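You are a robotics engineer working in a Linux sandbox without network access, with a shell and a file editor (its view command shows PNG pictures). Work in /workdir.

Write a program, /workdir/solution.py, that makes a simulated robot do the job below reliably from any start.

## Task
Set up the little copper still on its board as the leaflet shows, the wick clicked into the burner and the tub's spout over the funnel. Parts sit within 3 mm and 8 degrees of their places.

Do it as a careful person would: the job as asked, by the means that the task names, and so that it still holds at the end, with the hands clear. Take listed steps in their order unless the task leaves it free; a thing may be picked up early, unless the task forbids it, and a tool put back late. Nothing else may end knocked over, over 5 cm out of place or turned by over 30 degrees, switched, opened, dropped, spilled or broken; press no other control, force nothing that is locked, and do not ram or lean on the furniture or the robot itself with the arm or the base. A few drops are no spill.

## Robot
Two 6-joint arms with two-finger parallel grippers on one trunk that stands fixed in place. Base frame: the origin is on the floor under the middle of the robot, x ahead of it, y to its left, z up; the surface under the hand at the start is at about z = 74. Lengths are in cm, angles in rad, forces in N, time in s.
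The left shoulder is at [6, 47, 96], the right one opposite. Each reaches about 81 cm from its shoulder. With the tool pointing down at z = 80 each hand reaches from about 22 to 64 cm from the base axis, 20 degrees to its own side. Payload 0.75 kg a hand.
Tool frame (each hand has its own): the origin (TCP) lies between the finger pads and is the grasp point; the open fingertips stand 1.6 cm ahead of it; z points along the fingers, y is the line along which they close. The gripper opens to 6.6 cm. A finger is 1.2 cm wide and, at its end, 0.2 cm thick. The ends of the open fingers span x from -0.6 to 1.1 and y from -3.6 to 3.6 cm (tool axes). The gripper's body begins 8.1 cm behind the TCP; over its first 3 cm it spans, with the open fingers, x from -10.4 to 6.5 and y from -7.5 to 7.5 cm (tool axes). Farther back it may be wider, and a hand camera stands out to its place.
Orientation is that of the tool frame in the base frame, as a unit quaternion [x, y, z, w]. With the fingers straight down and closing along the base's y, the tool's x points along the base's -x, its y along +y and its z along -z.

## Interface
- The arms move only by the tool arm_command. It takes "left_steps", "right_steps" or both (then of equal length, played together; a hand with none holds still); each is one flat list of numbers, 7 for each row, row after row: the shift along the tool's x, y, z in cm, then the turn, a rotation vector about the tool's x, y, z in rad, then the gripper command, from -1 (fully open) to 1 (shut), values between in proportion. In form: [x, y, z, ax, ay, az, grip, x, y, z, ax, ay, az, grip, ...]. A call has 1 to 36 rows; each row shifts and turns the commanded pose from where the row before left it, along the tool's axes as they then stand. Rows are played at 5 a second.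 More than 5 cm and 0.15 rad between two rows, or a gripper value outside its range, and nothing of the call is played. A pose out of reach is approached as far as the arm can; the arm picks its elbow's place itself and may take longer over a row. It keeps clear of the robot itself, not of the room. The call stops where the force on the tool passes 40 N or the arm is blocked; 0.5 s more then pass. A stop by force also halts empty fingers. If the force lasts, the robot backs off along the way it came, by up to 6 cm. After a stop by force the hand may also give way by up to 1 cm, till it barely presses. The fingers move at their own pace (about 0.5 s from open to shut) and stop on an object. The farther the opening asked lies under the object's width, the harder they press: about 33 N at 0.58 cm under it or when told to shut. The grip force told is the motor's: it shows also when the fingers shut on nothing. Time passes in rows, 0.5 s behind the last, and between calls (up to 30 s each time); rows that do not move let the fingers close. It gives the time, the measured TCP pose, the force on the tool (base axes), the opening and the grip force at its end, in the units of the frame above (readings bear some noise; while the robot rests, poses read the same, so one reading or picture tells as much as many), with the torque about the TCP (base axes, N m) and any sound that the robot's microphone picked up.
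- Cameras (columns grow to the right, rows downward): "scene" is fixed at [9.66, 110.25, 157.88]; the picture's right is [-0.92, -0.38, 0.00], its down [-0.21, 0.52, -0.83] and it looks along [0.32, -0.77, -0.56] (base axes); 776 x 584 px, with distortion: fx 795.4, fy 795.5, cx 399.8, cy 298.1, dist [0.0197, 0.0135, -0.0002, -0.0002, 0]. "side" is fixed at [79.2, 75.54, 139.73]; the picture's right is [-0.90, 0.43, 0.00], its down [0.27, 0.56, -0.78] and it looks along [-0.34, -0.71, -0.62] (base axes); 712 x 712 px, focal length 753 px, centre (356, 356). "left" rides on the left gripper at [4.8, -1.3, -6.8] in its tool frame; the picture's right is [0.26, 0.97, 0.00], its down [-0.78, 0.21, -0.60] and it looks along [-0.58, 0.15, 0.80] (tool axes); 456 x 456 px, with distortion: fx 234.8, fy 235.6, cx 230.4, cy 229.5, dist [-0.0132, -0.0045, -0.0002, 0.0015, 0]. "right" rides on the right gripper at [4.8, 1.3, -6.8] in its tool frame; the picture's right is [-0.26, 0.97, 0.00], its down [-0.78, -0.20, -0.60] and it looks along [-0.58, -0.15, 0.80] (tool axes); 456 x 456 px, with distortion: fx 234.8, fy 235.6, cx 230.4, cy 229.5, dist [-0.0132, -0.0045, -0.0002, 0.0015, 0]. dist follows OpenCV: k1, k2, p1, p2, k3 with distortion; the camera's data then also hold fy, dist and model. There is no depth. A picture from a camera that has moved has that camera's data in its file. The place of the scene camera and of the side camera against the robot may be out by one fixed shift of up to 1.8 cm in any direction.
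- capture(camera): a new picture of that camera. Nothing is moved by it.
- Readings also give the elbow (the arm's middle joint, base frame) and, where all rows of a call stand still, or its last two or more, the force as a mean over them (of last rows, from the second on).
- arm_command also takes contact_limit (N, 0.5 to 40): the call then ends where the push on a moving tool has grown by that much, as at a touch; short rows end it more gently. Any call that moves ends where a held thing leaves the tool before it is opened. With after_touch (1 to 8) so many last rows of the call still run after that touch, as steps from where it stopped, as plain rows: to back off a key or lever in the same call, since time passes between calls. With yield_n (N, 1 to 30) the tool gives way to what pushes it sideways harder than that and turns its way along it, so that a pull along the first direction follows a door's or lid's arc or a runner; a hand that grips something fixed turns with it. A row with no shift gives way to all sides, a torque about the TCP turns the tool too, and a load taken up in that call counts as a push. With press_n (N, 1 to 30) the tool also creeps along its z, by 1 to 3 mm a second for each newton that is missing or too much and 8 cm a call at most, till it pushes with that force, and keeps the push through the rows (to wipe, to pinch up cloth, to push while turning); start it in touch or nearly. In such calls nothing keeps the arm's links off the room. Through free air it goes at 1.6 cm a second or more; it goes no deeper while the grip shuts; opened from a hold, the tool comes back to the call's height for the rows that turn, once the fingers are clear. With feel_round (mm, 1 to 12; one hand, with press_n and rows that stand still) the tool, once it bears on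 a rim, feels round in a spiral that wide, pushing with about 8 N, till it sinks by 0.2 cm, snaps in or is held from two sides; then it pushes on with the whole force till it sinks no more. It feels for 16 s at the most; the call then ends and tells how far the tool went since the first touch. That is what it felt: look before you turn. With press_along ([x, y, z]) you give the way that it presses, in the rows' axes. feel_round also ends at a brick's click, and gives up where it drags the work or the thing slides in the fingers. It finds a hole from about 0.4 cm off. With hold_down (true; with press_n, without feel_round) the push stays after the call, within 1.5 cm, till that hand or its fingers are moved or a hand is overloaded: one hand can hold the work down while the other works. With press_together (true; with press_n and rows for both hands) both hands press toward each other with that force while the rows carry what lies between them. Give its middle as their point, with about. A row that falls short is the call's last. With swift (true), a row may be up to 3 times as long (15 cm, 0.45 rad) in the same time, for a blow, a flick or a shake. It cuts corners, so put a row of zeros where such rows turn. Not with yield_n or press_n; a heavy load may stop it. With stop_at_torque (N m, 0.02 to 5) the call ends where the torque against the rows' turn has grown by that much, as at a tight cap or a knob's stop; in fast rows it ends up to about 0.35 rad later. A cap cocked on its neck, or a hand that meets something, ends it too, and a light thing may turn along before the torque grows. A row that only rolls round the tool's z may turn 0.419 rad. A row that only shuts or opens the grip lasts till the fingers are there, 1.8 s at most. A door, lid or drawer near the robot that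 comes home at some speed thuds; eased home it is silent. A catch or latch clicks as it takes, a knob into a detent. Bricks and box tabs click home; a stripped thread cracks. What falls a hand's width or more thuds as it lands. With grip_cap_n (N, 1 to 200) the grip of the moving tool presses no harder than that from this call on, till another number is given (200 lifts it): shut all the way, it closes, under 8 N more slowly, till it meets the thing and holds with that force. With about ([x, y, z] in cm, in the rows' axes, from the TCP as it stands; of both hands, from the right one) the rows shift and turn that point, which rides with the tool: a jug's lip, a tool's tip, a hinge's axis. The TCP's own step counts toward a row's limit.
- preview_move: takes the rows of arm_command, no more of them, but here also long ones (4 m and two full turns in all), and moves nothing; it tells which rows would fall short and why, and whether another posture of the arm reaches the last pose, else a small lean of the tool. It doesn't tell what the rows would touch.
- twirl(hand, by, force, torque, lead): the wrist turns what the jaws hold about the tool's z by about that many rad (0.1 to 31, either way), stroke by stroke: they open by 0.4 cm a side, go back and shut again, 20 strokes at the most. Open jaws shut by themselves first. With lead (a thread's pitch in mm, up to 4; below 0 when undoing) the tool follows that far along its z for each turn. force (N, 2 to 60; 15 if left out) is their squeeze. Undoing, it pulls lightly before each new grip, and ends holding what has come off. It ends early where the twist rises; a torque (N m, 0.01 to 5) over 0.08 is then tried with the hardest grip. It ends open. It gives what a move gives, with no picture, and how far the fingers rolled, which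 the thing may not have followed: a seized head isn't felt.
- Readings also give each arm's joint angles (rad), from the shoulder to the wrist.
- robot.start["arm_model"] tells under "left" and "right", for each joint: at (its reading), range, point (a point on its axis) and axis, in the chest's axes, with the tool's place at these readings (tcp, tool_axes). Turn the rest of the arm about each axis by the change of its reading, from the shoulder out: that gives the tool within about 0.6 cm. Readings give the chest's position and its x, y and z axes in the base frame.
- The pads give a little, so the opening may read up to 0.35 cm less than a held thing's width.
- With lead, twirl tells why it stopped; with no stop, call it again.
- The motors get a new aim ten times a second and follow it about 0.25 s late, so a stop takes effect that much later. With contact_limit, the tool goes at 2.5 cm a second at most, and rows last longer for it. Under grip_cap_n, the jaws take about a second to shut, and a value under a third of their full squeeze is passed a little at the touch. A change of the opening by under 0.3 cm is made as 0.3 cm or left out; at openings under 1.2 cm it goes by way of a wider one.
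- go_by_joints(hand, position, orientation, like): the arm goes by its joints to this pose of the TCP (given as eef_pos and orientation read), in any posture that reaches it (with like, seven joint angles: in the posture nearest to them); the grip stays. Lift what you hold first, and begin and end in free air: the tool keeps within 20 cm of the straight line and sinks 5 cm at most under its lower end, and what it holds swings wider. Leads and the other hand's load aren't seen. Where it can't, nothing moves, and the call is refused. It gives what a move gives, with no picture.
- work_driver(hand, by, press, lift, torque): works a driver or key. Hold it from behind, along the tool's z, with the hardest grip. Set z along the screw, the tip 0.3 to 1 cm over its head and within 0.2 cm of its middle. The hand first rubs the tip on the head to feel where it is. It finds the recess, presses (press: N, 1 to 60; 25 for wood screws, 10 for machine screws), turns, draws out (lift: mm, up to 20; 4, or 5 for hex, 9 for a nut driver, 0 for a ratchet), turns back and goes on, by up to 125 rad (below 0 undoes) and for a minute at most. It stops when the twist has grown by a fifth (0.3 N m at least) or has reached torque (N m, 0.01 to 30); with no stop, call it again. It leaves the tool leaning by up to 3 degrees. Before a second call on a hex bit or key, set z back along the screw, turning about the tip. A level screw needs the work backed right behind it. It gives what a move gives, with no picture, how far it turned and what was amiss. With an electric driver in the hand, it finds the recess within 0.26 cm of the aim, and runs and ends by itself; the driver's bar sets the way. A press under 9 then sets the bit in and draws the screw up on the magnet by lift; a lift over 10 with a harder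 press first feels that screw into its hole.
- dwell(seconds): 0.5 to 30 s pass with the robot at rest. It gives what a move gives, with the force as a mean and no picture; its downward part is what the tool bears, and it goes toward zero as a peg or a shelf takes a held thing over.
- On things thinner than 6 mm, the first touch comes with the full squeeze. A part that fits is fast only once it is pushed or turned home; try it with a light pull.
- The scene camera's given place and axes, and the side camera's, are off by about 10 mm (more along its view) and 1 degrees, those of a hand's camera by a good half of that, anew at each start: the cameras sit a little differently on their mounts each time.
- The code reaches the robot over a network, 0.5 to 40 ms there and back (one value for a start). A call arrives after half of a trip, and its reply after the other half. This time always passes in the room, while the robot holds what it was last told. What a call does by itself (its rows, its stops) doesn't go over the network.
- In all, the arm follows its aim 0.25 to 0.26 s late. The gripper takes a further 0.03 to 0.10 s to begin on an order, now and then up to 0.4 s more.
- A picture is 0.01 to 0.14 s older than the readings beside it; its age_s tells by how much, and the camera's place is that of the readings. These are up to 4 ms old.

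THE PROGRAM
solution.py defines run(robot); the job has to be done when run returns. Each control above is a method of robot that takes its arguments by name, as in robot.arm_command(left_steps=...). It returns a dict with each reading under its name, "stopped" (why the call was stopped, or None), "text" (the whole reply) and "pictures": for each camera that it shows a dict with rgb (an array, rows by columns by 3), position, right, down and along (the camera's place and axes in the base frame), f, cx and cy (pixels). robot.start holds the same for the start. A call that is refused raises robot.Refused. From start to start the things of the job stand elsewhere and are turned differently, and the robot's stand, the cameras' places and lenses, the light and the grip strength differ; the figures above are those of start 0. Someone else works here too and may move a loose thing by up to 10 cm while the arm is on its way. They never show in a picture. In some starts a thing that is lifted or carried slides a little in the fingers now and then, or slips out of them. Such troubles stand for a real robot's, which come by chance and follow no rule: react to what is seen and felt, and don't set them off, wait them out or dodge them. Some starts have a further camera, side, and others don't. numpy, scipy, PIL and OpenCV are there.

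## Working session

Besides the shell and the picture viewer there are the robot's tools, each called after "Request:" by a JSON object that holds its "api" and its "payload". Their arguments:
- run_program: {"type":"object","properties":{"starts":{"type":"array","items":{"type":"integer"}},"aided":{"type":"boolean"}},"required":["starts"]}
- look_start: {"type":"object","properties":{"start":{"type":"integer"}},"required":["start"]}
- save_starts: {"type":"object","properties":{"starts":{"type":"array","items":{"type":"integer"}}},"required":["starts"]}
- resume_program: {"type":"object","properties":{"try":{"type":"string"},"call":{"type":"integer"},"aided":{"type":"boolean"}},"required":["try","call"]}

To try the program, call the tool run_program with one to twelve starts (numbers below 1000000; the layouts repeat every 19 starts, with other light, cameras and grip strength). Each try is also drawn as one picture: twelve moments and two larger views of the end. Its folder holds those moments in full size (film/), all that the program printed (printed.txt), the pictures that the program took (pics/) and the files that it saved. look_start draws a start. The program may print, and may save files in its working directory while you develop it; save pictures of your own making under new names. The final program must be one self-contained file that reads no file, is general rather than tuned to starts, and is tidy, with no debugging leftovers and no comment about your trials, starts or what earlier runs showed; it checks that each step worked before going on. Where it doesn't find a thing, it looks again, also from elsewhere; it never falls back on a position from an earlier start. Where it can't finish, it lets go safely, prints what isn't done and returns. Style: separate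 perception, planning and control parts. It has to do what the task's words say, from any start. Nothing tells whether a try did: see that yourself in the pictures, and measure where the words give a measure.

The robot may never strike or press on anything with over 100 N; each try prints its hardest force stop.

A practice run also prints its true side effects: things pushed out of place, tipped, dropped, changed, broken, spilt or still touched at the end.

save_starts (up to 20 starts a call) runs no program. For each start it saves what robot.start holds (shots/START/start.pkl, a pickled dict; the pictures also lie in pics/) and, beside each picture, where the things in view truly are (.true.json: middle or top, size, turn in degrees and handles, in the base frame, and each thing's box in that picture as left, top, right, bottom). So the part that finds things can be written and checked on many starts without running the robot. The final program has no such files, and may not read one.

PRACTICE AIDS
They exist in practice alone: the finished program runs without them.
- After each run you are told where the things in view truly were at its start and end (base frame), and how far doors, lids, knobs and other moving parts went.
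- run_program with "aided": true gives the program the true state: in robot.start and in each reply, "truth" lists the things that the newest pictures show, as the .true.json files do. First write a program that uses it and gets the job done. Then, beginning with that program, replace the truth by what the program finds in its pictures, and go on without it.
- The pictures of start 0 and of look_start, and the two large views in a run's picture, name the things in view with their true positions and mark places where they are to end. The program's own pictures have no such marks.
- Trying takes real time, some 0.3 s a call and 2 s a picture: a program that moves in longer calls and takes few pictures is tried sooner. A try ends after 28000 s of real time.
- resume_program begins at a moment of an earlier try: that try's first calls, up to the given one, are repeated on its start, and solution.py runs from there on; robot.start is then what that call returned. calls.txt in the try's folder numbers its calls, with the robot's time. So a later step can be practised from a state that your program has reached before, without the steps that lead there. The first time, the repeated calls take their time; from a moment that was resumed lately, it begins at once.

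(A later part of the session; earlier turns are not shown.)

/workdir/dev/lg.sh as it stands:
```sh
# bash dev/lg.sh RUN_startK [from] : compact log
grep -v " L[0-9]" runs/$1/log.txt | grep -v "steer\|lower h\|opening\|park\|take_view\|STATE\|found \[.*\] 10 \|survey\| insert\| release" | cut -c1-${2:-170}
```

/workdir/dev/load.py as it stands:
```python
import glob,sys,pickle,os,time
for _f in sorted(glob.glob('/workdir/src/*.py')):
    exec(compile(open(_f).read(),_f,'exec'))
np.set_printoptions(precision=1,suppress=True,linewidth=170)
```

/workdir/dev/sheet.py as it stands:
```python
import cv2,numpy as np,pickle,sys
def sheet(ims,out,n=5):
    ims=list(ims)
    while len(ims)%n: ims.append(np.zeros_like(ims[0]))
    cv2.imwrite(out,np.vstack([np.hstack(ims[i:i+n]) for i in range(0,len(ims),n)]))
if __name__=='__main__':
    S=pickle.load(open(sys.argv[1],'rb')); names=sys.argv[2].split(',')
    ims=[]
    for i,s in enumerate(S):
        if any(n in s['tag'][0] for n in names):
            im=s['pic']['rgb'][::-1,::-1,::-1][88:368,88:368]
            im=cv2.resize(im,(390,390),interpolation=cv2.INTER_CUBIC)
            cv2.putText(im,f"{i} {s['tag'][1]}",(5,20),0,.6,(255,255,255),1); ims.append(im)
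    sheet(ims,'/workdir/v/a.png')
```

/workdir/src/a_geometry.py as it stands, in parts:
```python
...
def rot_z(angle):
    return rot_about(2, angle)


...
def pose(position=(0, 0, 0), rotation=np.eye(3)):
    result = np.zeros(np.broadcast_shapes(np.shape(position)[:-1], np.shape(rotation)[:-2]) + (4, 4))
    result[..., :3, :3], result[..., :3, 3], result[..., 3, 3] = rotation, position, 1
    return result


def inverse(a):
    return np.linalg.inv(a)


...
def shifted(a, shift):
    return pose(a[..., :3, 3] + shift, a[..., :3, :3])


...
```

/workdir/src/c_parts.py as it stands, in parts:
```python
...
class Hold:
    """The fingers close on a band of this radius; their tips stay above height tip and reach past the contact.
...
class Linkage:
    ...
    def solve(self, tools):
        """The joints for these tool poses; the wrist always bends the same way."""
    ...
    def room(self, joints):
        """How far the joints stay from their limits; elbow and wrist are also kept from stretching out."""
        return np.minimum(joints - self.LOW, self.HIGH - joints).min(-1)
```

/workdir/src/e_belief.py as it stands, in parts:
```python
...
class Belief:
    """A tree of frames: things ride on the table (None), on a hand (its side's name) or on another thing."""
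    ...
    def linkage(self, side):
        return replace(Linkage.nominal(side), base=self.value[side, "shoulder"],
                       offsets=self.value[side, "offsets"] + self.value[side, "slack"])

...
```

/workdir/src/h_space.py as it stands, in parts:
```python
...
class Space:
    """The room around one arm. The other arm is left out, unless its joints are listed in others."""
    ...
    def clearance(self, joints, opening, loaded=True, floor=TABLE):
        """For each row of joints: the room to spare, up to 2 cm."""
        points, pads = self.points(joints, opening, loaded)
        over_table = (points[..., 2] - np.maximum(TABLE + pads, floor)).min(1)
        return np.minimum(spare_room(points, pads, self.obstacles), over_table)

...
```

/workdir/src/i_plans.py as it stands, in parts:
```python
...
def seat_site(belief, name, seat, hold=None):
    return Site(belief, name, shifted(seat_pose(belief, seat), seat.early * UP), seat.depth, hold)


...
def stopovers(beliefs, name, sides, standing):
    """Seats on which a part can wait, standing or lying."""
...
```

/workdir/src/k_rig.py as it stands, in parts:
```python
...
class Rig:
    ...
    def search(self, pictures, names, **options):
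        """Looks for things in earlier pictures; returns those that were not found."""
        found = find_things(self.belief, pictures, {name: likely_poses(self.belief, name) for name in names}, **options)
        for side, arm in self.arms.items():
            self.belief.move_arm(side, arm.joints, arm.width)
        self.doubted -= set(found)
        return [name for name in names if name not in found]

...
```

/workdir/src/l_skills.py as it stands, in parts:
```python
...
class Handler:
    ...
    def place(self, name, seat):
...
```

```bash
cd /workdir && bash dev/lg.sh 032_start11 200
```

```text
  32.4 c24  find_again wick
  72.0 c30   found ['wick'] 2 {'wick': (0.89, [36.1, 31.4, 75.0], 90, -78)} 6.4s
  72.0 c30  pick burner col(left [39.73 65.4  76.54] lean9 b72 rise10.5)
  94.8 c44  place burner seat(board )
 119.3 c70    settle burner [ 0.03  0.03  0.    0.01 -0.22 -0.  ]
 119.3 c70  settle burner [0.03 0.03 0.   0.   0.   0.  ]
 119.3 c70  pick wick col(left [36.52 29.14 75.91] lean28 b-78 rise10.6)
 138.7 c85  place wick seat(burner )
 187.4 c135    settle wick [-0.04 -0.04 -0.09 -1.03  0.53 -0.  ]
 187.4 c135  settle wick [-0.04 -0.04 -0.09 -0.   -0.    0.  ]
 187.4 c135  press_wick
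 198.8 c146   push [1.3, -0.1, 3.9] [48.84, 19.61, 81.58]
 199.6 c147   push [1.1, -0.9, 3.4] [48.84, 19.6, 81.33]
 200.3 c148   push [2.7, -1.8, 3.4] [48.89, 19.58, 81.01]
 201.0 c149   push [2.8, -0.6, 10.3] [48.85, 19.6, 80.88]
 201.8 c150   push [1.3, -0.5, 13.3] [48.9, 19.57, 80.88]
 202.5 c151   push [1.0, -1.2, 17.4] [48.94, 19.53, 80.84]
 203.4 c152   push [1.2, -0.8, 19.4] [48.93, 19.54, 80.83]
 204.3 c153   REPLY arm_command None ['heard: snap']
 204.3 c153   push [-0.6, -1.2, 22.7] [48.96, 19.54, 80.75]
 208.2 c155  pick trivet col(left [47.21 48.86 80.64] lean20 b42 rise10.5)
 224.6 c170  place trivet seat(board )
 255.0 c207    settle trivet [ 0.    0.01 -0.    0.05 -0.01 -0.  ]
 255.0 c207  find_again thermometer
 266.2 c212   found ['thermometer'] 2 {'thermometer': (0.98, [29.3, 23.5, 74.5], 0, 84)} 8.4s
 266.2 c212  settle trivet [0.   0.01 0.   0.   0.   0.  ]
 275.4 c213  pick boiler col(left [47.58 37.02 83.11] lean20 b13 rise10.5)
 294.8 c229  place boiler seat(trivet )
 318.2 c260    settle boiler [-0.03  0.11 -0.02  0.03 -0.13  0.  ]
 318.2 c260  settle boiler [-0.03  0.11 -0.    0.   -0.    0.  ]
 318.2 c260  pick sieve col(left [62.41 37.41 77.68] lean19 b-8 rise10.5)
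 331.4 c274  place sieve seat(boiler )
 349.8 c302    settle sieve [ 0.02  0.02 -0.17 -0.27 -0.49  0.  ]
 349.8 c302  settle sieve [ 0.02  0.02  0.   -0.    0.   -0.  ]
 349.8 c302  pick helmet col(left [61.3  14.21 81.16] lean28 b3 rise10.5)
 366.9 c317  place helmet seat(boiler )
 387.6 c345    settle helmet [-0.02  0.04 -0.06 -0.09  0.05 -0.  ]
 387.6 c345  settle helmet [-0.02  0.04  0.   -0.    0.   -0.  ]
 387.6 c345  pick flask col(right [ 35.69 -16.89  77.84] lean19 b100 rise10.5)
 392.4 c349   TROUBLE in pick the flask is not where it was believed to be
 393.7 c350  find_again flask
 403.0 c355   found ['flask'] 2 {'flask': (1.09, [36.5, -23.6, 74.0], 0, 56)} 6.4s
 403.0 c355  pick flask col(right [ 36.52 -23.74  77.84] lean20 b96 rise10.5)
 429.3 c373  place flask seat(board )
 453.8 c401    settle flask [ 0.06 -0.02  0.02 -0.19  0.26 -0.  ]
 453.8 c401  settle flask [ 0.06 -0.02  0.   -0.   -0.   -0.  ]
 453.8 c401  pick funnel col(right [ 35.33 -32.11  77.64] lean20 b100 rise10.5)
 471.2 c419  place funnel seat(flask )
 518.3 c479    settle funnel [ 0.   -0.05  0.07 -0.09  0.03  0.  ]
 518.3 c479  settle funnel [ 0.   -0.05  0.   -0.    0.    0.  ]
 518.3 c479  pick pillar col(right [ 60.64 -25.25  82.41] lean35 b54 rise10.5)
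 532.5 c493  place pillar seat(board )
 559.0 c522    settle pillar [ 0.02 -0.04 -0.01 -0.08  0.05 -0.  ]
 559.0 c522  settle pillar [ 0.02 -0.04  0.   -0.    0.   -0.  ]
 559.0 c522  pick tub col(right [ 55.22 -10.28  82.08] lean44 b108 rise10.6)
 579.5 c541  place tub seat(pillar )
 579.5 c541   TROUBLE in place the tub cannot be set down there as it is held
 579.5 c542  place tub seat(None [ 50. -26.  74.])
 600.5 c564    settle tub [-0.11 -0.03  0.39  2.07  0.22  3.26]
 600.5 c564  pick tub col(right [ 53.42 -24.89  82.13] lean44 b116 rise10.5)
 613.9 c578   REPLY arm_command stopped in row 4 (right hand): the held thing left the tool; the commanded pose is now the measured one []
 614.6 c579   TROUBLE in pick the right arm stopped: stopped in row 4 (right hand): the held thing left the tool; the commanded pose is now the measured one
 614.6 c580  give_up tub
 616.9 c582  find_again tub
 628.0 c587   found ['tub'] 2 {} 15.7s
 651.0 c591   found ['tub'] 4 {} 8.9s
 685.2 c609   found ['tub'] 8 {'tub': (0.93, [62.2, -6.9, 77.6], 89, -87)} 8.7s
 685.2 c609  find_again coil
 705.6 c614   found ['coil'] 2 {'coil': (1.12, [39.9, -8.2, 74.0], 0, 132)} 5.5s
 734.7 c615  END real 829 cpu 213
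```

```bash
cd /workdir && grep -n "place flask" runs/032_start10/log.txt; sed -n "$(grep -n 'place flask' runs/032_start10/log.txt | tail -1 | cut -d: -f1),+75p" runs/032_start10/log.txt | cut -c1-190
```

```text
251: 461.0 c392  place flask seat(board )
 461.0 c392  place flask seat(board )
 464.9 c393   take_view left [48.52 -4.81 76.  ] ['flask', 'board']
 468.2 c396   L108 lr board=92 moved [-0.04 -0.04 -0.01] | hol92 pip94 tub94 coi93 fla95 fun97 boi91 tri67 w3.91
 468.2 c398   L109 lr flask=96 inhand [ 0.01 -0.01  0.01] | boa92 boi90 tri65 hol85 pip94 tub92 coi92 fun98 w3.91
 468.2 c398   insert flask seat(board ) ['left', 'right'] [0. 0. 0.]
 470.6 c401    L110 lr flask=88 inhand [-0.  0.  0.] | boa90 boi91 tri65 hol89 pip93 tub97 coi94 fun94 w3.91
 470.6 c401    steer h3.10 lack [-0.09  0.06 -0.43] tilt [-0.3  0.6  0. ] doubt 0.02 true [ 0.1  0.  -0.3] F [2. 2. 4.]
 472.2 c404    L111 lr flask=85 inhand [ 0.   -0.    0.01] | boa91 boi87 tri64 hol90 pip93 tub97 coi92 fun97 w3.91
 472.2 c404    steer h1.90 lack [-0.02 -0.01  0.15] tilt [-0.1  0.5  0. ] doubt 0.02 true [ 0.2 -0.1  0.2] F [3. 2. 3.]
 478.4 c411    L112 lr flask=83 inhand [0.01 0.   0.  ] | boa91 boi90 tri64 hol92 pip94 coi90 fun95 w3.91
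 478.4 c411    steer h1.20 lack [ 0.01 -0.01  0.3 ] tilt [-0.1  0.4  0. ] doubt 0.02 true [ 0.2 -0.1  0.4] F [3. 2. 3.]
 480.4 c414    L113 lr flask=90 inhand [ 0.05  0.02 -0.02] | boa92 boi90 tri64 hol91 pip94 coi90 fun90 w3.91
 480.4 c414    lower h-0.15 lack [ 0.05 -0.07 -0.15] tilt [0.1 0.1 0. ] doubt 0.03 true [ 0.2  -0.1  -0.15] F [-2. -1.  5.]
 480.4 c414   release flask seat(board ) ['left', 'right'] 9.11
 481.8 c415    opening 5.20 -> 5.21
 481.8 c417    L114 lr flask=90 moved [-0.01 -0.   -0.03] | hol92 pip95 coi90 fun87 boa92 boi90 tri65 w5.21
 485.1 c420    L115 lr flask=83 moved [ 0.  0. -0.] | hol91 pip95 tub97 coi92 fun97 boa91 boi90 tri64 w5.21
 487.1 c421    settle flask [ 0.05 -0.07  0.03 -0.16  0.1  -0.  ]
 487.1 c421  STATE 421 ['flask']
 487.1 c421  settle flask [ 0.05 -0.07  0.   -0.   -0.   -0.  ]
 487.1 c421  STATE 421 ['funnel']
 487.1 c421  pick funnel col(right [ 51.66 -14.05  77.64] lean19 b6 rise10.5)
 489.3 c423   L116 r funnel=95 moved [ 0.01 -0.   -0.  ] | boa89 fla75 tub90 coi88 w5.80
 490.6 c425   L117 r funnel=96 moved [ 0. -0. -0.] | boa86 fla73 tub90 coi90 w5.80
 491.7 c427   L118 r funnel=97 moved [ 0. -0.  0.] | boa84 fla73 tub86 coi89 w5.80
 492.9 c429   L119 r funnel=93 moved [ 0. -0.  0.] | boa79 tub88 coi87 w5.80
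 494.2 c431   L120 r funnel=94 moved [ 0. -0.  0.] | boa73 tub86 coi89 w5.80
 495.8 c432   opening 0.00 -> 3.69
 498.5 c434   L121 r funnel=92 inhand [-0.05 -0.07 -0.1 ] | boa86 tub88 w3.69
 500.1 c435  place funnel seat(flask )
 502.0 c436   take_view left [48.43 -4.82 80.98] ['funnel', 'flask']
 503.3 c439   L122 lr flask=89 moved [-0. -0. -0.] | hol92 pip94 tub92 coi92 fun88 boa92 boi92 tri72 w3.69
 503.3 c441   L123 lr funnel=88 inhand [0.01 0.   0.02] | boa92 boi91 tri69 fla90 hol89 pip94 tub93 coi91 w3.69
 503.3 c441   insert funnel seat(flask ) ['left', 'right'] [ 0.04 -0.03  0.  ]
 505.3 c444    L124 lr funnel=89 inhand [ 0.    0.   -0.01] | boa92 boi92 tri73 fla88 hol89 pip93 tub92 coi93 w3.69
 505.3 c444    steer h3.50 lack [-0.17 -0.1  -0.15] tilt [-0.3  0.5  0. ] doubt 0.03 true [-0.16 -0.13  0.1 ] F [2. 3. 3.]
 506.9 c447    L125 lr funnel=88 inhand [ 0.    0.   -0.01] | boa93 boi92 tri72 fla88 hol90 pip94 tub91 coi93 w3.69
 506.9 c447    steer h2.30 lack [-0.17  0.01 -0.07] tilt [-0.5  0.8  0. ] doubt 0.03 true [-0.16  0.07  0.3 ] F [-1. -1.  3.]
 513.1 c454    L126 lr funnel=87 inhand [-0.01 -0.    0.01] | boa92 boi92 tri66 fla82 hol89 pip92 tub94 coi95 w3.69
 513.1 c454    steer h1.60 lack [-0.04  0.08  0.38] tilt [-0.1  0.7  0. ] doubt 0.03 true [-0.06 -0.03  0.5 ] F [1. 2. 3.]
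 519.1 c461    L127 lr funnel=89 inhand [-0.01 -0.01 -0.  ] | boa92 boi93 tri70 fla83 hol91 pip93 tub96 coi93 w3.69
 519.1 c461    steer h1.50 lack [-0.02 -0.    0.34] tilt [0.2 0.5 0. ] doubt 0.03 true [ 0.04 -0.13  0.5 ] F [3. 3. 2.]
 520.6 c464    L128 lr funnel=89 inhand [ 0.01 -0.01  0.01] | boa91 boi91 tri74 fla91 hol90 pip93 tub97 coi91 w3.69
 520.6 c464    lower h0.50 lack [ 0.01 -0.1  -0.3 ] tilt [0.1 0.8 0. ] doubt 0.03 true [ 0.04 -0.13 -0.1 ] F [2. 2. 4.]
 522.0 c467    L129 lr funnel=90 inhand [ 0.02 -0.02  0.01] | boa90 boi92 tri66 fla92 hol92 pip92 tub97 coi94 w3.69
 522.0 c467    lower h0.50 lack [0.16 0.05 0.15] tilt [ 0.8  0.5 -0. ] doubt 0.03 true [ 0.14 -0.03  0.3 ] F [3. 3. 3.]
 523.4 c470    L130 lr funnel=92 inhand [ 0.01 -0.01  0.01] | boa92 boi89 tri65 fla92 hol91 pip93 tub97 coi92 w3.69
 523.4 c470    lower h-0.15 lack [ 0.15  0.09 -0.1 ] tilt [ 1.2  0.5 -0. ] doubt 0.03 true [ 0.14 -0.03 -0.05] F [-2. -2.  4.]
 523.4 c470   release funnel seat(flask ) ['left', 'right'] 4.52
 524.7 c471    opening 5.00 -> 4.99
 524.7 c473    L131 lr funnel=93 moved [-0.    0.03  0.  ] | hol91 pip92 tub97 coi88 boa91 boi92 tri66 fla91 w4.99
 528.0 c476    L132 lr funnel=95 moved [-0.02  0.01  0.01] | hol90 pip92 tub89 coi92 boa92 boi91 tri68 fla91 w4.99
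 529.0 c477    settle funnel [ 0.13  0.07  0.04  0.72  0.2  -0.  ]
 529.0 c477  STATE 477 ['funnel']
 529.0 c477  settle funnel [ 0.13  0.07  0.    0.   -0.   -0.  ]
 529.0 c477  STATE 477 ['pillar']
 529.0 c477  pick pillar col(right [ 33.38 -32.88  82.39] lean36 b-62 rise10.5)
 534.3 c479   L133 r pillar=93 moved [ 0.   -0.01  0.  ] |  w6.60
 535.5 c481   L134 r pillar=89 moved [ 0. -0. -0.] |  w6.60
 536.6 c483   L135 r pillar=86 moved [ 0.01 -0.01 -0.  ] |  w6.60
 537.8 c485   L136 r pillar=92 moved [ 0. -0.  0.] |  w6.60
 540.2 c488   L137 r pillar=89 moved [-0.01  0.01  0.  ] |  w6.60
 541.4 c490   L138 r pillar=93 moved [ 0. -0.  0.] |  w6.60
 542.9 c491   opening 0.00 -> 5.02
 545.0 c493   L139 r pillar=93 inhand [-0.11 -0.1  -0.03] |  w5.02
 546.6 c494  place pillar seat(board )
 546.6 c494   park left
 555.8 c496   take_view left [48.56  2.66 77.  ] ['pillar', 'board']
 559.9 c499   L140 lr board=90 moved [-0.01  0.   -0.  ] | hol89 pip93 tub93 pil95 coi88 the91 boi88 tri74 hel82 fla92 fun93 w5.02
 559.9 c501   L141 lr pillar=95 inhand [-0.01  0.    0.  ] | boa90 boi91 tri78 hel82 fla93 fun94 hol91 pip93 tub94 coi89 the92 w5.02
 559.9 c501   insert pillar seat(board ) ['left', 'right'] [0. 0. 0.]
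 562.9 c504    L142 lr pillar=96 inhand [ 0. -0.  0.] | boa91 boi92 tri79 hel83 fla85 fun98 hol92 pip95 tub93 coi88 the91 w5.02
 562.9 c504    steer h4.10 lack [-0.14  0.02  0.11] tilt [0.1 0.1 0. ] doubt 0.02 true [-0.1  0.   0.2] F [3. 2. 3.]
 565.7 c508    L143 lr pillar=94 inhand [-0. -0.  0.] | boa90 boi93 tri77 hel93 fla91 fun95 hol92 pip93 tub96 coi90 the88 w5.02
 565.7 c508    steer h2.90 lack [-0.04  0.05  0.06] tilt [ 0.2 -0.   0. ] doubt 0.02 true [0.1 0.  0.2] F [3. 3. 2.]
 570.8 c514    L144 lr pillar=94 inhand [-0.   -0.   -0.01] | boa90 boi91 tri78 hel86 fla90 fun95 hol88 pip95 tub98 coi91 the91 w5.02
```

```bash
cd /workdir && sed -n "$(grep -n 'pick tub' runs/032_start11/log.txt | head -1 | cut -d: -f1),+62p" runs/032_start11/log.txt | cut -c1-190; tail -12 runs/032_start11/printed.txt
```

```text
 559.0 c522  pick tub col(right [ 55.22 -10.28  82.08] lean44 b108 rise10.6)
 563.1 c524   L150 r tub=99 moved [-0.02  0.01  0.  ] | boa93 boi97 pil80 hel86 fla88 fun98 coi98 w1.64
 564.5 c526   L151 r tub=95 moved [0.   0.01 0.  ] | boa93 boi85 tri82 pil85 hel92 fla90 fun70 wic88 pip52 coi94 w1.64
 565.6 c528   L152 r tub=82 moved [-0.    0.01 -0.  ] | boa94 boi85 tri85 pil76 hel97 fla41 wic84 pip63 w1.64
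 570.4 c533   L153 r tub=82 moved [0.01 0.   0.  ] | boa86 boi85 tri87 pil93 hel97 wic91 pip57 spo70 w1.64
 571.9 c535   L154 r tub=83 moved [ 0. -0.  0.] | boa85 boi86 tri89 pil90 hel97 wic91 pip60 spo75 w1.64
 573.6 c537   L155 r tub=83 moved [-0. -0.  0.] | boa96 boi87 tri92 pil94 hel97 wic89 pip26 spo71 w1.64
 575.0 c538   opening 0.00 -> 0.43
 577.6 c540   L156 r tub=75 inhand [-0.02  0.27  0.41] | boa96 pip6 spo75 w0.31
 579.5 c541  place tub seat(pillar )
 579.5 c541   TROUBLE in place the tub cannot be set down there as it is held
 579.5 c541  STATE 541 ['tub']
 579.5 c542  L157 r tub=72 inhand [0.01 0.   0.  ] | boa88 spo73 w0.31
 579.5 c542  place tub seat(None [ 50. -26.  74.])
 581.8 c544   L158 r tub=72 inhand [ 0.01  0.01 -0.02] | spo70 w0.31
 581.8 c544   insert tub seat(None [ 50. -26.  74.]) ['right'] [0. 0. 0.]
 583.7 c546    L159 r tub=74 inhand [0.   0.01 0.01] | coi6 spo77 w0.31
 583.7 c546    steer h2.50 lack [ 0.11  0.09 -0.04] tilt [-0.1 -0.1 -0.2] doubt 0.26  F [3. 1. 2.]
 585.1 c548    L160 r tub=73 inhand [-0.01 -0.    0.01] | coi6 spo78 w0.31
 585.1 c548    steer h1.30 lack [0.08 0.01 0.06] tilt [-0.4 -0.  -0.3] doubt 0.26  F [2. 0. 0.]
 590.1 c553    L161 r tub=73 inhand [0.   0.01 0.  ] | coi6 spo77 w0.31
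 590.1 c553    steer h0.60 lack [0.09 0.02 0.1 ] tilt [-0.3 -0.2 -0.3] doubt 0.26  F [ 4. -1. -0.]
 591.4 c555    L162 r tub=73 inhand [ 0.01  0.02 -0.02] | coi10 spo74 w0.31
 591.4 c555    lower h-0.15 lack [ 0.11 -0.   -0.12] tilt [-0.3 -0.3 -0.7] doubt 0.27  F [-0. -1.  0.]
 592.8 c557    L163 r tub=74 inhand [ 0.01  0.03 -0.  ] | coi11 spo76 w0.31
 592.8 c557    lower h-0.38 lack [ 0.04 -0.04 -0.21] tilt [-0.1 -0.3 -0.6] doubt 0.28  F [ 1. -1.  4.]
 594.2 c559    L164 r tub=71 inhand [-0.01  0.09  0.04] | coi8 spo72 w0.31
 594.2 c559    lower h-0.53 lack [-0.05 -0.1  -0.25] tilt [ 0.2 -0.7 -0.1] doubt 0.29  F [-1. -2.  7.]
 594.2 c559   release tub seat(None [ 50. -26.  74.]) ['right'] 10.50
 595.6 c560    opening 1.49 -> 1.52
 595.6 c561    L165 r tub=82 moved [-0.   -0.06  0.04] | spo80 w1.52
 598.7 c563    L166 r tub=74 moved [ 0.06  0.   -0.15] | coi72 spo88 w1.49
 600.5 c564    settle tub [-0.11 -0.03  0.39  2.07  0.22  3.26]
 600.5 c564  STATE 564 ['tub']
 600.5 c564  pick tub col(right [ 53.42 -24.89  82.13] lean44 b116 rise10.5)
 602.7 c566   L167 r tub=99 moved [0.02 0.24 0.  ] | fla94 fun94 coi94 w1.80
 604.0 c568   L168 r tub=98 moved [ 0.01 -0.05  0.01] | fla95 fun92 coi79 w1.80
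 605.0 c570   L169 r tub=89 moved [ 0.01 -0.    0.  ] | fla98 fun92 coi33 w1.80
 606.2 c572   L170 r tub=91 moved [-0.01  0.01  0.  ] | pil93 fla97 fun94 w1.80
 607.7 c574   L171 r tub=88 moved [-0.  0. -0.] | pil89 fla97 fun96 spo89 w1.80
 608.8 c575   opening 0.00 -> 0.43
 611.4 c577   L172 r tub=75 inhand [0.16 0.25 0.35] |  w0.31
 613.9 c578   REPLY arm_command stopped in row 4 (right hand): the held thing left the tool; the commanded pose is now the measured one []
 614.6 c579   TROUBLE in pick the right arm stopped: stopped in row 4 (right hand): the held thing left the tool; the commanded pose is now the measured one
 614.6 c579  STATE 579 ['tub']
 614.6 c580  L173 r tub=41 inhand [-0. -0.  0.] | fla80 w0.00
 614.6 c580  give_up tub
 616.0 c581  opening 1.20 -> 1.21
 616.9 c582  find_again tub
 616.9 c582   park left
 619.4 c583   take_view right [ 49.55 -25.99  84.95] ['tub']
 623.7 c585   park left
 623.7 c585   take_view right [ 49.55 -25.99  84.95] ['tub']
 628.0 c587   found ['tub'] 2 {} 15.7s
 628.0 c587   park left
 628.0 c587   take_view right [61.86 -7.08 77.58] ['tub']
 647.3 c589   park left
 647.3 c589   take_view right [61.86 -7.08 77.58] ['tub']
 651.0 c591   found ['tub'] 4 {} 8.9s
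 651.0 c591   survey <<run_path>.Survey object at 0x7f1a18abfbb0> 4
 651.0 c591    park right
 672.3 c600    park left
 685.2 c609   found ['tub'] 8 {'tub': (0.93, [62.2, -6.9, 77.6], 89, -87)} 8.7s
Trying again: the flask is not where it was believed to be
Trying again: the tub cannot be set down there as it is held
Trying again: the right arm stopped: stopped in row 4 (right hand): the held thing left the tool; the commanded pose is now the measured one
Trying again: no hand can bring the tub to its place
Trying again: no hand can bring the tub to its place
Trying again: no hand can bring the tub to its place
Trying again: no hand can bring the tub to its place
Not done: tub, coil, pipe, thermometer
```

```bash
cd /workdir && for r in 028_start0 028_start12 029_start12 029_start17 029_start2 031_start12 031_start17 031_start2 031_start7 032_start10 032_start3 032_start11; do echo == $r; awk '/pick tub|pick trivet/{print; f=1} f&&/opening 0.00/{print; getline; print; getline; print; f=0}' runs/$r/log.txt | cut -c1-120; done; python dev/see.py 032_start11 155 156 157 172 half=228 n=2
```

```text
== 028_start0
== 028_start12
== 029_start12
== 029_start17
== 029_start2
== 031_start12
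 309.8 c241  pick trivet col(left [38.58 34.46 80.64] lean28 b47 rise10.5)
 325.6 c254   opening 0.00 -> 0.42
 328.0 c256   L86 l trivet=91 inhand [-0.12 -0.12  0.12] | boi97 w0.42
 329.6 c257  place trivet seat(board )
 810.7 c742  pick tub col(right [ 68.54 -22.98  82.13] lean43 b44 rise10.5)
 830.5 c761   opening 0.00 -> 0.32
 833.4 c763   L305 r tub=83 inhand [-0.13 -0.09 -0.06] |  w0.32
 835.1 c764  place tub seat(None [ 50. -26.  74.])
 858.1 c785  pick tub col(right [ 47.9  -28.8   82.13] lean44 b-28 rise10.5)
 866.9 c796   opening 0.00 -> 0.38
 869.3 c798   L319 r tub=75 inhand [ 0.22 -0.14  0.05] |  w0.38
 871.0 c799  place tub seat(pillar )
== 031_start17
 277.5 c204  pick trivet col(left [35.65 30.15 80.59] lean9 b0 rise10.5)
 287.4 c215   opening 0.00 -> 0.27
 289.8 c217   L81 l trivet=90 inhand [-0.04 -0.09  0.12] | boa90 bur91 wic89 hol89 boi96 hel96 the93 w0.27
 291.7 c218  place trivet seat(board )
 762.3 c752  pick tub col(right [ 57.46 -34.27  82.13] lean44 b-75 rise10.5)
 775.5 c763   opening 0.00 -> 0.36
 778.0 c765   L321 r tub=94 inhand [-0.06 -0.15 -0.09] |  w0.36
 779.5 c766  place tub seat(pillar )
== 031_start2
 312.0 c242  pick trivet col(left [45.35 31.82 80.66] lean20 b-53 rise10.5)
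 321.4 c253   opening 0.00 -> 0.38
 323.9 c255   L97 l trivet=92 inhand [-0.06  0.05  0.04] | boa96 boi96 hel97 w0.38
 325.6 c256  place trivet seat(board )
 648.8 c614  pick tub col(right [ 61.48 -18.12  82.22] lean27 b66 rise10.5)
 662.2 c629   opening 0.00 -> 0.24
 664.9 c631   L276 r tub=75 inhand [0.04 0.04 0.03] | boa94 tri89 w0.24
 666.8 c632  place tub seat(pillar )
== 031_start7
 247.0 c205  pick trivet col(left [36.86 33.14 80.63] lean20 b30 rise10.5)
 264.6 c224   opening 0.00 -> 0.38
 267.0 c226   L87 l trivet=92 inhand [-0.09 -0.05  0.04] | boi97 w0.38
 268.6 c227  place trivet seat(board )
 619.4 c628  pick tub col(right [ 51.25 -25.22  82.23] lean20 b-9 rise10.5)
 631.3 c641   opening 0.00 -> 0.21
 633.8 c643   L295 r tub=86 inhand [ 0.07  0.2  -0.02] | boa93 w0.21
 635.5 c644  place tub seat(pillar )
== 032_start10
 272.0 c179  pick trivet col(left [43.7  28.11 80.65] lean20 b13 rise10.5)
 284.0 c193   opening 0.00 -> 0.37
 286.5 c195   L46 l trivet=91 inhand [-0.18 -0.1   0.05] | boa93 boi91 w0.37
 288.1 c196  place trivet seat(board )
 581.0 c527  pick tub col(right [ 55.83 -23.89  82.1 ] lean36 b102 rise10.6)
 598.9 c546   opening 0.00 -> 0.34
 601.4 c548   L156 r tub=89 inhand [-0.09 -0.09 -0.02] | boa98 hol69 coi89 spo75 w0.34
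 603.1 c549  place tub seat(pillar )
== 032_start3
 310.5 c227  pick trivet col(left [41.55 29.79 80.64] lean27 b-76 rise10.5)
 322.8 c239   opening 0.00 -> 0.33
 325.1 c241   L68 l trivet=90 inhand [-0.06  0.15  0.05] | hol91 pip92 boa88 boi95 the91 w0.33
 326.9 c242  place trivet seat(board )
 731.8 c670  pick tub col(right [ 41.21 -48.31  82.18] lean36 b80 rise10.5)
 745.6 c681   opening 0.00 -> 0.31
 747.9 c683   L200 r tub=93 inhand [ 0.07 -0.01 -0.11] |  w0.31
 749.4 c684  place tub seat(pillar )
== 032_start11
 208.2 c155  pick trivet col(left [47.21 48.86 80.64] lean20 b42 rise10.5)
 220.6 c167   opening 0.00 -> 0.37
 223.0 c169   L42 l trivet=93 inhand [-0.07 -0.1   0.03] | boi92 w0.40
 224.6 c170  place trivet seat(board )
 559.0 c522  pick tub col(right [ 55.22 -10.28  82.08] lean44 b108 rise10.6)
 575.0 c538   opening 0.00 -> 0.43
 577.6 c540   L156 r tub=75 inhand [-0.02  0.27  0.41] | boa96 pip6 spo75 w0.31
 579.5 c541  place tub seat(pillar )
 600.5 c564  pick tub col(right [ 53.42 -24.89  82.13] lean44 b116 rise10.5)
 608.8 c575   opening 0.00 -> 0.43
 611.4 c577   L172 r tub=75 inhand [0.16 0.25 0.35] |  w0.31
 613.9 c578   REPLY arm_command stopped in row 4 (right hand): the held thing left the tool; the commanded pose is now t
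```

View /workdir/v/a.png

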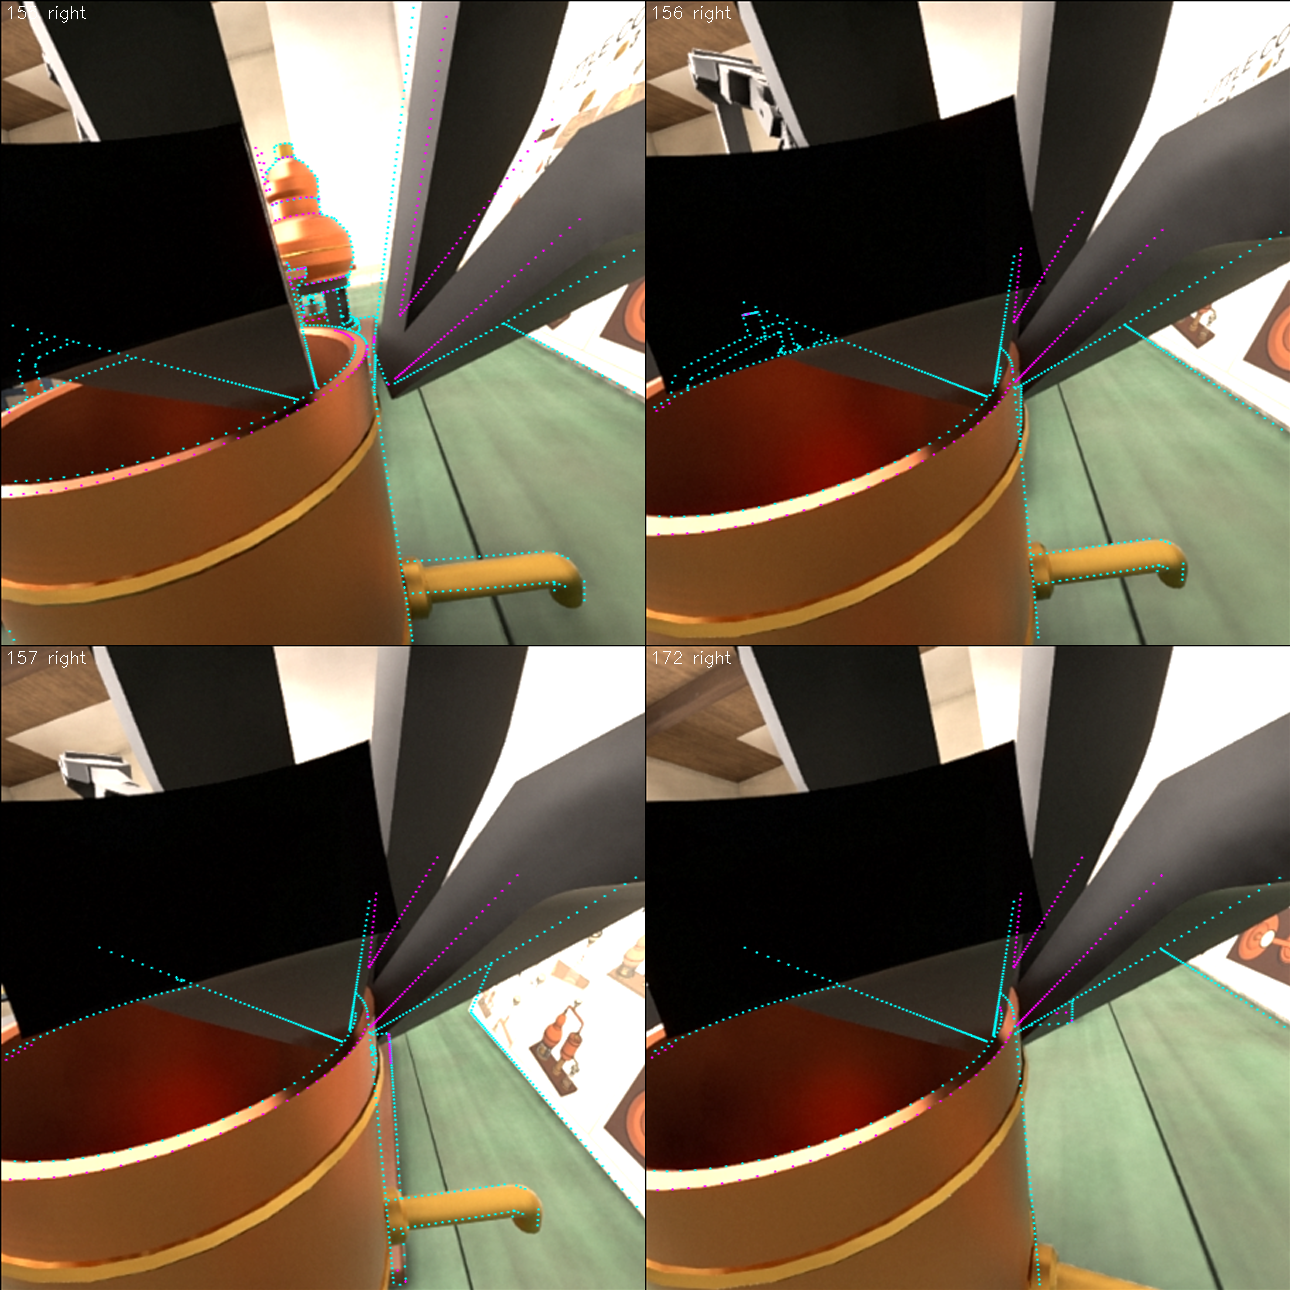

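```bash
cd /workdir && for f in runs/0[23]*/log.txt; do if grep -q "left the tool" $f; then echo == $f; grep -B4 -A0 "REPLY.*left the tool" $f | cut -c1-130; grep -A14 "REPLY.*left the tool" $f | grep found | cut -c1-130; fi; done; echo; echo SLIDES; for f in runs/03*/log.txt; do python - $f <<'E'
import sys,re
prev=''
out=[]
for l in open(sys.argv[1]):
    m=re.search(r'(L\d+) \w+ (\w+)=(-?\d+) inhand \[(.*?)\]',l)
    if m:
        v=[float(x) for x in m.group(4).split()]
        if sum(x*x for x in v)**.5>0.25 : out.append('%s %s%s %s%s'%(m.group(1),m.group(2),m.group(3),v,' (first)' if 'opening 0.00' in prev else ''))
    prev=l
print(sys.argv[1].split('/')[1],out)
E
done
```

```text
== runs/024_start7/log.txt
 231.2 c196   L90 l helmet=86 moved [-0.01 -0.01  0.  ] |  w3.85
 232.5 c198   L91 l helmet=86 moved [-0.   -0.01  0.  ] |  w3.85
 233.4 c200   L92 l helmet=87 moved [-0. -0.  0.] |  w3.85
 234.5 c201   opening 0.00 -> 1.71
 237.5 c202   REPLY arm_command stopped in row 10 (left hand): the held thing left the tool; the commanded pose is now the measure
 252.2 c211   found ['helmet'] 2 {'helmet': (1.18, [52.2, 50.1, 74.0], 0, -146)} 6.1s
== runs/032_start11/log.txt
 606.2 c572   L170 r tub=91 moved [-0.01  0.01  0.  ] | pil93 fla97 fun94 w1.80
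 607.7 c574   L171 r tub=88 moved [-0.  0. -0.] | pil89 fla97 fun96 spo89 w1.80
 608.8 c575   opening 0.00 -> 0.43
 611.4 c577   L172 r tub=75 inhand [0.16 0.25 0.35] |  w0.31
 613.9 c578   REPLY arm_command stopped in row 4 (right hand): the held thing left the tool; the commanded pose is now the measure
 628.0 c587   found ['tub'] 2 {} 15.7s
== runs/032_start3/log.txt
 935.3 c889   L257 r pipe=94 moved [-0.01 -0.01  0.01] | boa92 tub88 pil89 fla93 fun91 hol91 w3.39
 936.6 c891   L258 r pipe=92 moved [-0.01 -0.01  0.  ] | boa91 tub91 pil84 fla93 fun90 hol90 w3.39
 937.5 c893   L259 r pipe=92 moved [-0.01 -0.01  0.01] | boa92 tub85 pil87 fla94 fun92 hol91 w3.39
 938.7 c894   opening 0.00 -> 1.33
 942.1 c895   REPLY arm_command stopped in row 11 (right hand): the held thing left the tool; the commanded pose is now the measur
 962.3 c905   found ['pipe'] 2 {'pipe': (0.99, [32.8, 9.0, 73.6], 12, 29)} 30.7s

SLIDES
030_start7 []
031_start12 ['L53 wick75 [-0.05, -0.14, 0.26] (first)', 'L58 wick92 [-0.03, -0.17, 0.21]', 'L191 flask83 [0.15, -0.01, 0.32]', 'L215 flask91 [0.14, -0.03, 0.31]', 'L216 flask92 [-0.13, 0.01, -0.28]', 'L319 tub75 [0.22, -0.14, 0.05] (first)', 'L323 tub85 [0.18, 0.16, -0.42]', 'L355 coil92 [0.22, -0.24, 0.46]', 'L356 coil89 [-0.1, 0.49, -0.44]', 'L357 coil93 [0.09, -0.48, 0.45]', 'L358 coil89 [-0.04, 0.37, -0.4]', 'L359 coil92 [0.05, -0.37, 0.38]']
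031_start17 ['L39 wick83 [0.18, -0.05, 0.18]', 'L53 wick87 [-0.14, -0.19, 0.15] (first)', 'L65 wick88 [-0.15, 0.02, 0.22]', 'L204 flask94 [0.18, 0.04, 0.34]', 'L205 flask86 [0.1, 0.01, -0.23]', 'L208 flask94 [0.12, 0.12, 0.23]', 'L210 flask87 [0.15, 0.13, 0.21]', 'L211 flask84 [-0.71, -0.31, -0.35]', 'L335 tub93 [-0.26, -0.0, 0.19]']
031_start2 ['L72 wick89 [-0.16, 0.02, 0.36]', 'L73 wick84 [0.14, 0.06, -0.34]', 'L100 trivet87 [-0.34, -0.06, 0.06]', 'L101 trivet91 [0.34, 0.08, -0.04]', 'L225 funnel93 [-0.11, -0.1, -0.31]', 'L226 funnel96 [0.14, 0.12, 0.23]', 'L255 pillar93 [0.22, -0.02, 0.21]', 'L359 thermometer90 [0.13, -0.19, -0.14] (first)']
031_start7 ['L31 wick85 [0.02, -0.14, 0.21] (first)', 'L36 wick88 [0.18, 0.16, -0.29]', 'L37 wick89 [0.02, -0.24, -0.1]', 'L38 wick88 [0.16, 0.04, -0.22]', 'L56 wick92 [-0.06, 0.05, 0.29]', 'L194 flask94 [0.22, 0.16, 0.31]', 'L195 flask79 [0.2, -0.12, -0.23]', 'L196 flask92 [0.13, 0.2, 0.39]', 'L197 flask84 [-0.58, -0.24, -0.44]', 'L200 flask91 [0.22, 0.1, 0.31]', 'L201 flask87 [-0.28, -0.11, -0.29]', 'L202 flask90 [0.21, 0.11, 0.28]', 'L203 flask86 [-0.21, -0.11, -0.26]', 'L366 pipe95 [1.28, -0.14, 0.77] (first)']
032_start10 ['L194 pipe88 [-0.17, 0.23, 0.01] (first)']
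032_start11 ['L20 wick91 [-0.04, -0.13, 0.21] (first)', 'L63 boiler94 [0.21, 0.05, 0.43]', 'L156 tub75 [-0.02, 0.27, 0.41] (first)', 'L172 tub75 [0.16, 0.25, 0.35] (first)']
032_start16 []
032_start3 ['L70 trivet90 [-0.27, -0.04, 0.17]', 'L85 boiler91 [0.15, 0.03, 0.28]']
```

```bash
cd /workdir && sed -n "$(grep -n 'pick wick' runs/032_start16/log.txt | head -1 | cut -d: -f1),+24p" runs/032_start16/log.txt | cut -c1-170
```

```text
 167.8 c117  pick wick col(left [68.32 32.17 76.16] lean29 b-22 rise10.5)
 172.8 c119   L32 l wick=81 moved [0.01 0.01 0.  ] |  w4.05
 174.2 c121   L33 l wick=80 moved [ 0.01 -0.    0.  ] |  w4.05
 175.4 c123   L34 l wick=84 moved [ 0.  0. -0.] |  w4.05
 176.5 c125   L35 l wick=89 moved [ 0. -0.  0.] |  w4.05
 178.0 c127   L36 l wick=84 moved [-0.  0.  0.] |  w4.05
 179.2 c128   opening 0.00 -> 1.86
 181.7 c130   L37 l wick=87 inhand [ 0.01 -0.05 -0.02] |  w1.86
 183.3 c131  place wick seat(None [46. 30. 75.])
 183.3 c131   TROUBLE in place the wick cannot be set down there as it is held
 183.3 c131  STATE 131 ['wick']
 183.3 c132  L38 l wick=91 inhand [-0.   -0.    0.01] |  w1.86
 183.3 c132  STATE 132 ['wick']
 183.3 c133  L39 l wick=90 inhand [-0.01 -0.01  0.02] |  w1.86
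 183.3 c133  STATE 133 ['wick']
 183.3 c134  L40 l wick=91 inhand [-0.  0.  0.] |  w1.86
 183.3 c134  STATE 134 ['wick']
 183.3 c135  L41 l wick=92 inhand [ 0.   -0.01 -0.  ] |  w1.86
 183.3 c135  STATE 135 ['wick']
 183.3 c136  L42 l wick=92 inhand [ 0.01  0.   -0.01] |  w1.86
 183.3 c136  STATE 136 ['wick']
 183.3 c137  L43 l wick=91 inhand [-0.01  0.    0.01] |  w1.86
 183.3 c137  give_up wick
 187.1 c138   REPLY arm_command stopped in row 5 (left hand): the force on the tool changed by as much as was asked; the commanded pose now lies on the row's line, as far
 188.8 c140  REPLY arm_command None ['heard: thud']
```

```bash
cd /workdir && cat dev/util.py | head -60; cat > /tmp/d1.py <<'E'
exec(open('/workdir/dev/util.py').read())
np.set_printoptions(precision=2,suppress=True,linewidth=200)
for path,name,seat in (('032_start16/state_131.pkl','wick',None),('032_start11/state_541.pkl','tub',SEATS['tub'])):
    S=pickle.load(open('/workdir/runs/'+path,'rb')); B=Belief(); B.__dict__=S['B']; B.shape={n:SHAPES[n] if n in SHAPES else FINGERS[n[1]] for n in B.shape}
    side=B.parent[name]; hold=Hold(**S['holds'][side])
    print(name,hold,B.value[name])
    for seat in [seat] if seat else stopovers([B],name,[side],False)[:9]:
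        site=seat_site(B,name,seat,hold)
        tools=site.place@pose(rotation=rot_z(TURNS[:1] if name in KEYED else TURNS))@inverse(B.value[name])
        sp=Space(site.belief,side,skip=[name])
        lv=[sp.linkage.solve(shifted(tools,h*UP)) for h in (0,site.rise/2,site.rise)]
        ok=(tools[:,2,2]<-.3)&(abs(tools[:,2,1])<.35)
        print(ok.sum(),'room',np.array([sp.linkage.room(j) for j in lv]).min(0)[ok],'clear',np.array([sp.clearance(j,site.opening) for j in lv]).min(0)[ok],'z',tools[ok,2,2],tools[ok,2,1], lv[0][ok][:1],lv[2][ok][:1])
E
python /tmp/d1.py
```

```text
exec(open('/workdir/dev/load.py').read())
sys.path.insert(0,'/workdir/dev')
from sheet import sheet
SHORT={'plug':'wick'}
def truth_poses(T):
    out={}
    for t in T:
        n=t['name'].split()[-1]; n=SHORT.get(n,n)
        if n not in SHAPES: continue
        c=np.array(t['centre']); R=rot_z(t['yaw']*DEG); p=np.r_[c[:2],t['foot_top_z'][0]]
        if n=='tub': p=p-2.1*R[:,0]
        if n=='leaflet': p=p-9.65*R[:,1]; p[2]=74
        if n=='wick' and t['tilt']: R=R@rot_y(-t['tilt']*DEG); p=c-1.3*R[:,2]
        out[n]=pose(p,R)
    return out
def draw(pic,o,centre=None,half=228,zoom=1.4,gain=1.,r=12):
    im=cv2.convertScaleAbs(pic.rgb[...,::-1].copy(),alpha=gain)
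    if centre is None: centre=pic.size/2
    M=np.array([[-zoom,0,zoom*(half+centre[0])],[0,-zoom,zoom*(half+centre[1])]],float)
    im=cv2.warpAffine(im,M,(int(2*half*zoom),)*2,flags=cv2.INTER_CUBIC)
    if o is not None:
      for p,c in zip(o.pixels,o.contour):
        q=M[:,:2]@p+M[:,2]
        if (q>-5).all() and (q<2*half*zoom+5).all(): cv2.circle(im,tuple((q*16).astype(int).tolist()),r,(255,255,0) if c else (255,0,255),-1,cv2.LINE_AA,4)
    return im
def overlay(B,pic,names=None,**k):
    bodies={n:b for n,b in B.bodies().items() if n!=(pic.side,'palm')}
    return draw(pic,Outline(pic,B.pose((pic.side,'camera')),bodies,names or list(B.shape)),**k)
def jr(r,h): return np.array(r[h+'_joint angles'])[[0,1,3,4,5,6]]
def load_survey(path):
    D=pickle.load(open(path,'rb')); st=D['start']; B=Belief(); M={}
    for h in SIDES:
        M[h]=inverse(Linkage.nominal(h).tool(jr(st,h)))@Picture(h,st['pictures'][h]).told; B.add_arm(h,jr(st,h),M[h]); B.move_arm(h,jr(st,h),6.6)
    for s in D['shots']:
        h=s['side']; s['P']=Picture(h,s['pic']); s['joints'][h]=Linkage.nominal(h).solve(s['P'].told@inverse(M[h]))
    def at(s):
        for h in SIDES: B.move_arm(h,s['joints'][h],s['width'][h])
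    for s in D['shots'][1:]+D['shots'][:1]:
        at(s); h=s['side']; f=Fit(B,s['P'],[(h,1),(h,-1)])
        if min(f.scores.values())>.85: f.commit()
    T={}
    for s in [st]+D['shots']: T.update(truth_poses(s['truth']))
    return D,B,at,T
def prep(k):
    D,B,at,T=load_survey(f'/workdir/runs/016_start{k}/survey.pkl'); pics=[]
    for s in D['shots']: s['P'].arms={h:(s['joints'][h],s['width'][h]) for h in SIDES}; pics.append(s['P'])
    return B,pics,T
import json
class U(pickle.Unpickler):
    def find_class(s,m,n): return globals()[n] if n in globals() and not m.startswith(('numpy','scipy')) else super().find_class(m,n)
def load_state(path):
    S=U(open('/workdir/runs/'+path,'rb')).load(); B=Belief(); B.__dict__=S['B']
    B.shape={n:SHAPES[n] if n in SHAPES else FINGERS[n[1]] for n in B.shape}
    return B,S
def load_pic(run,tag,B,S,width=6.6,other=None):
    d=json.load(open(f'/workdir/runs/{run}/pics/{tag}.json')); d['rgb']=cv2.imread(f'/workdir/runs/{run}/pics/{tag}.png')[...,::-1].copy()
    h=tag.split('_')[1]; p=Picture(h,d); o=other_side(h)
    p.arms={h:(Linkage.nominal(h).solve(p.told@inverse(S['mounts'][h])),width),o:(B.joints[o] if other is None else other,6.6)}
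    return p
def load_pics(run,tags,B,S):
wick Hold(radius=1.0, tip=0.9, reach=0.35, wall=0.0, x=0.0, force=200.0, lean=0.4, skews=(0,)) [[-0.01 -0.51 -0.86  1.18]
 [ 1.   -0.   -0.01  0.04]
 [ 0.   -0.86  0.51  0.26]
 [ 0.    0.    0.    1.  ]]
5 room [0.48 0.31 0.18 0.44 0.53] clear [-0.3  -0.85 -0.8  -1.6  -1.08] z [-0.86 -0.85 -0.81 -0.81 -0.85] [-0.    0.17  0.34 -0.35 -0.18] [[ 0.18  0.62  1.86  0.9   0.73 -2.07]] [[ 0.18  0.38  1.84  0.73  0.93 -1.82]]
5 room [ 0.05 -0.11 -0.19  0.43  0.24] clear [-0.7  -1.18 -1.22 -1.69 -0.44] z [-0.86 -0.85 -0.81 -0.81 -0.85] [-0.    0.17  0.34 -0.35 -0.18] [[ 0.27  0.53  2.09  1.39  0.3  -1.88]] [[ 0.27  0.24  2.06  0.74  0.47 -1.17]]
5 room [-0.12  0.07  0.26 -0.01 -0.16] clear [-0.65 -0.34 -0.64 -0.66 -1.24] z [-0.86 -0.85 -0.81 -0.81 -0.85] [-0.    0.17  0.34 -0.35 -0.18] [[ 0.45  0.51  2.13 -1.62  0.13  1.9 ]] [[ 0.45  0.22  2.1  -0.38  0.33  0.64]]
5 room [0.32 0.52 0.5  0.03 0.14] clear [-0.02 -0.34 -0.64 -0.82 -0.82] z [-0.86 -0.85 -0.81 -0.81 -0.85] [-0.    0.17  0.34 -0.35 -0.18] [[ 0.58  0.58  1.96 -0.93  0.57  1.94]] [[ 0.58  0.32  1.93 -0.66  0.76  1.59]]
5 room [0.51 0.43 0.34 0.25 0.57] clear [-0.02 -0.34 -0.64 -0.63 -0.35] z [-0.86 -0.85 -0.81 -0.81 -0.85] [-0.    0.17  0.34 -0.35 -0.18] [[ 0.6   0.71  1.67 -0.57  1.    2.22]] [[ 0.6   0.49  1.64 -0.5   1.2   2.07]]
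5 room [0.38 0.31 0.23 0.06 0.28] clear [-0.02 -0.34 -0.64 -0.63 -0.35] z [-0.86 -0.85 -0.81 -0.81 -0.85] [-0.    0.17  0.34 -0.35 -0.18] [[ 0.53  0.84  1.39 -0.28  1.34  2.59]] [[ 0.52  0.65  1.36 -0.28  1.55  2.51]]
5 room [ 0.02  0.15  0.25  0.04 -0.08] clear [-0.02 -0.34 -1.66 -0.63 -0.35] z [-0.86 -0.85 -0.81 -0.81 -0.85] [-0.    0.17  0.34 -0.35 -0.18] [[ 0.41  0.92  1.23 -0.    1.51  3.04]] [[ 0.41  0.73  1.2  -0.    1.73  3.03]]
5 room [ 0.28  0.11 -0.08  0.22  0.29] clear [-0.29 -1.2  -1.51 -0.63 -0.35] z [-0.86 -0.85 -0.81 -0.81 -0.85] [-0.    0.17  0.34 -0.35 -0.18] [[ 0.29  0.88  1.31  0.29  1.43 -2.78]] [[ 0.29  0.69  1.28  0.29  1.65 -2.72]]
5 room [0.46 0.45 0.17 0.29 0.38] clear [-1.43 -1.41 -1.39 -1.46 -1.45] z [-0.86 -0.85 -0.81 -0.81 -0.85] [-0.    0.17  0.34 -0.35 -0.18] [[ 0.2   0.76  1.56  0.57  1.14 -2.38]] [[ 0.2   0.55  1.54  0.53  1.35 -2.26]]
tub Hold(radius=3.43, tip=6.5, reach=0.65, wall=0.29, x=0.0, force=200.0, lean=0.4, skews=(0,)) [[ 0.07 -0.75 -0.66  5.22]
 [-1.   -0.06 -0.04  3.69]
 [-0.01  0.66 -0.75  6.41]
 [ 0.    0.    0.    1.  ]]
1 room [-0.27] clear [2.] z [-0.75] [-0.04] [[ 1.07  1.03  0.54 -0.68  1.22  1.2 ]] [[ 1.07  1.09  0.28 -0.65  1.38  1.07]]
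```

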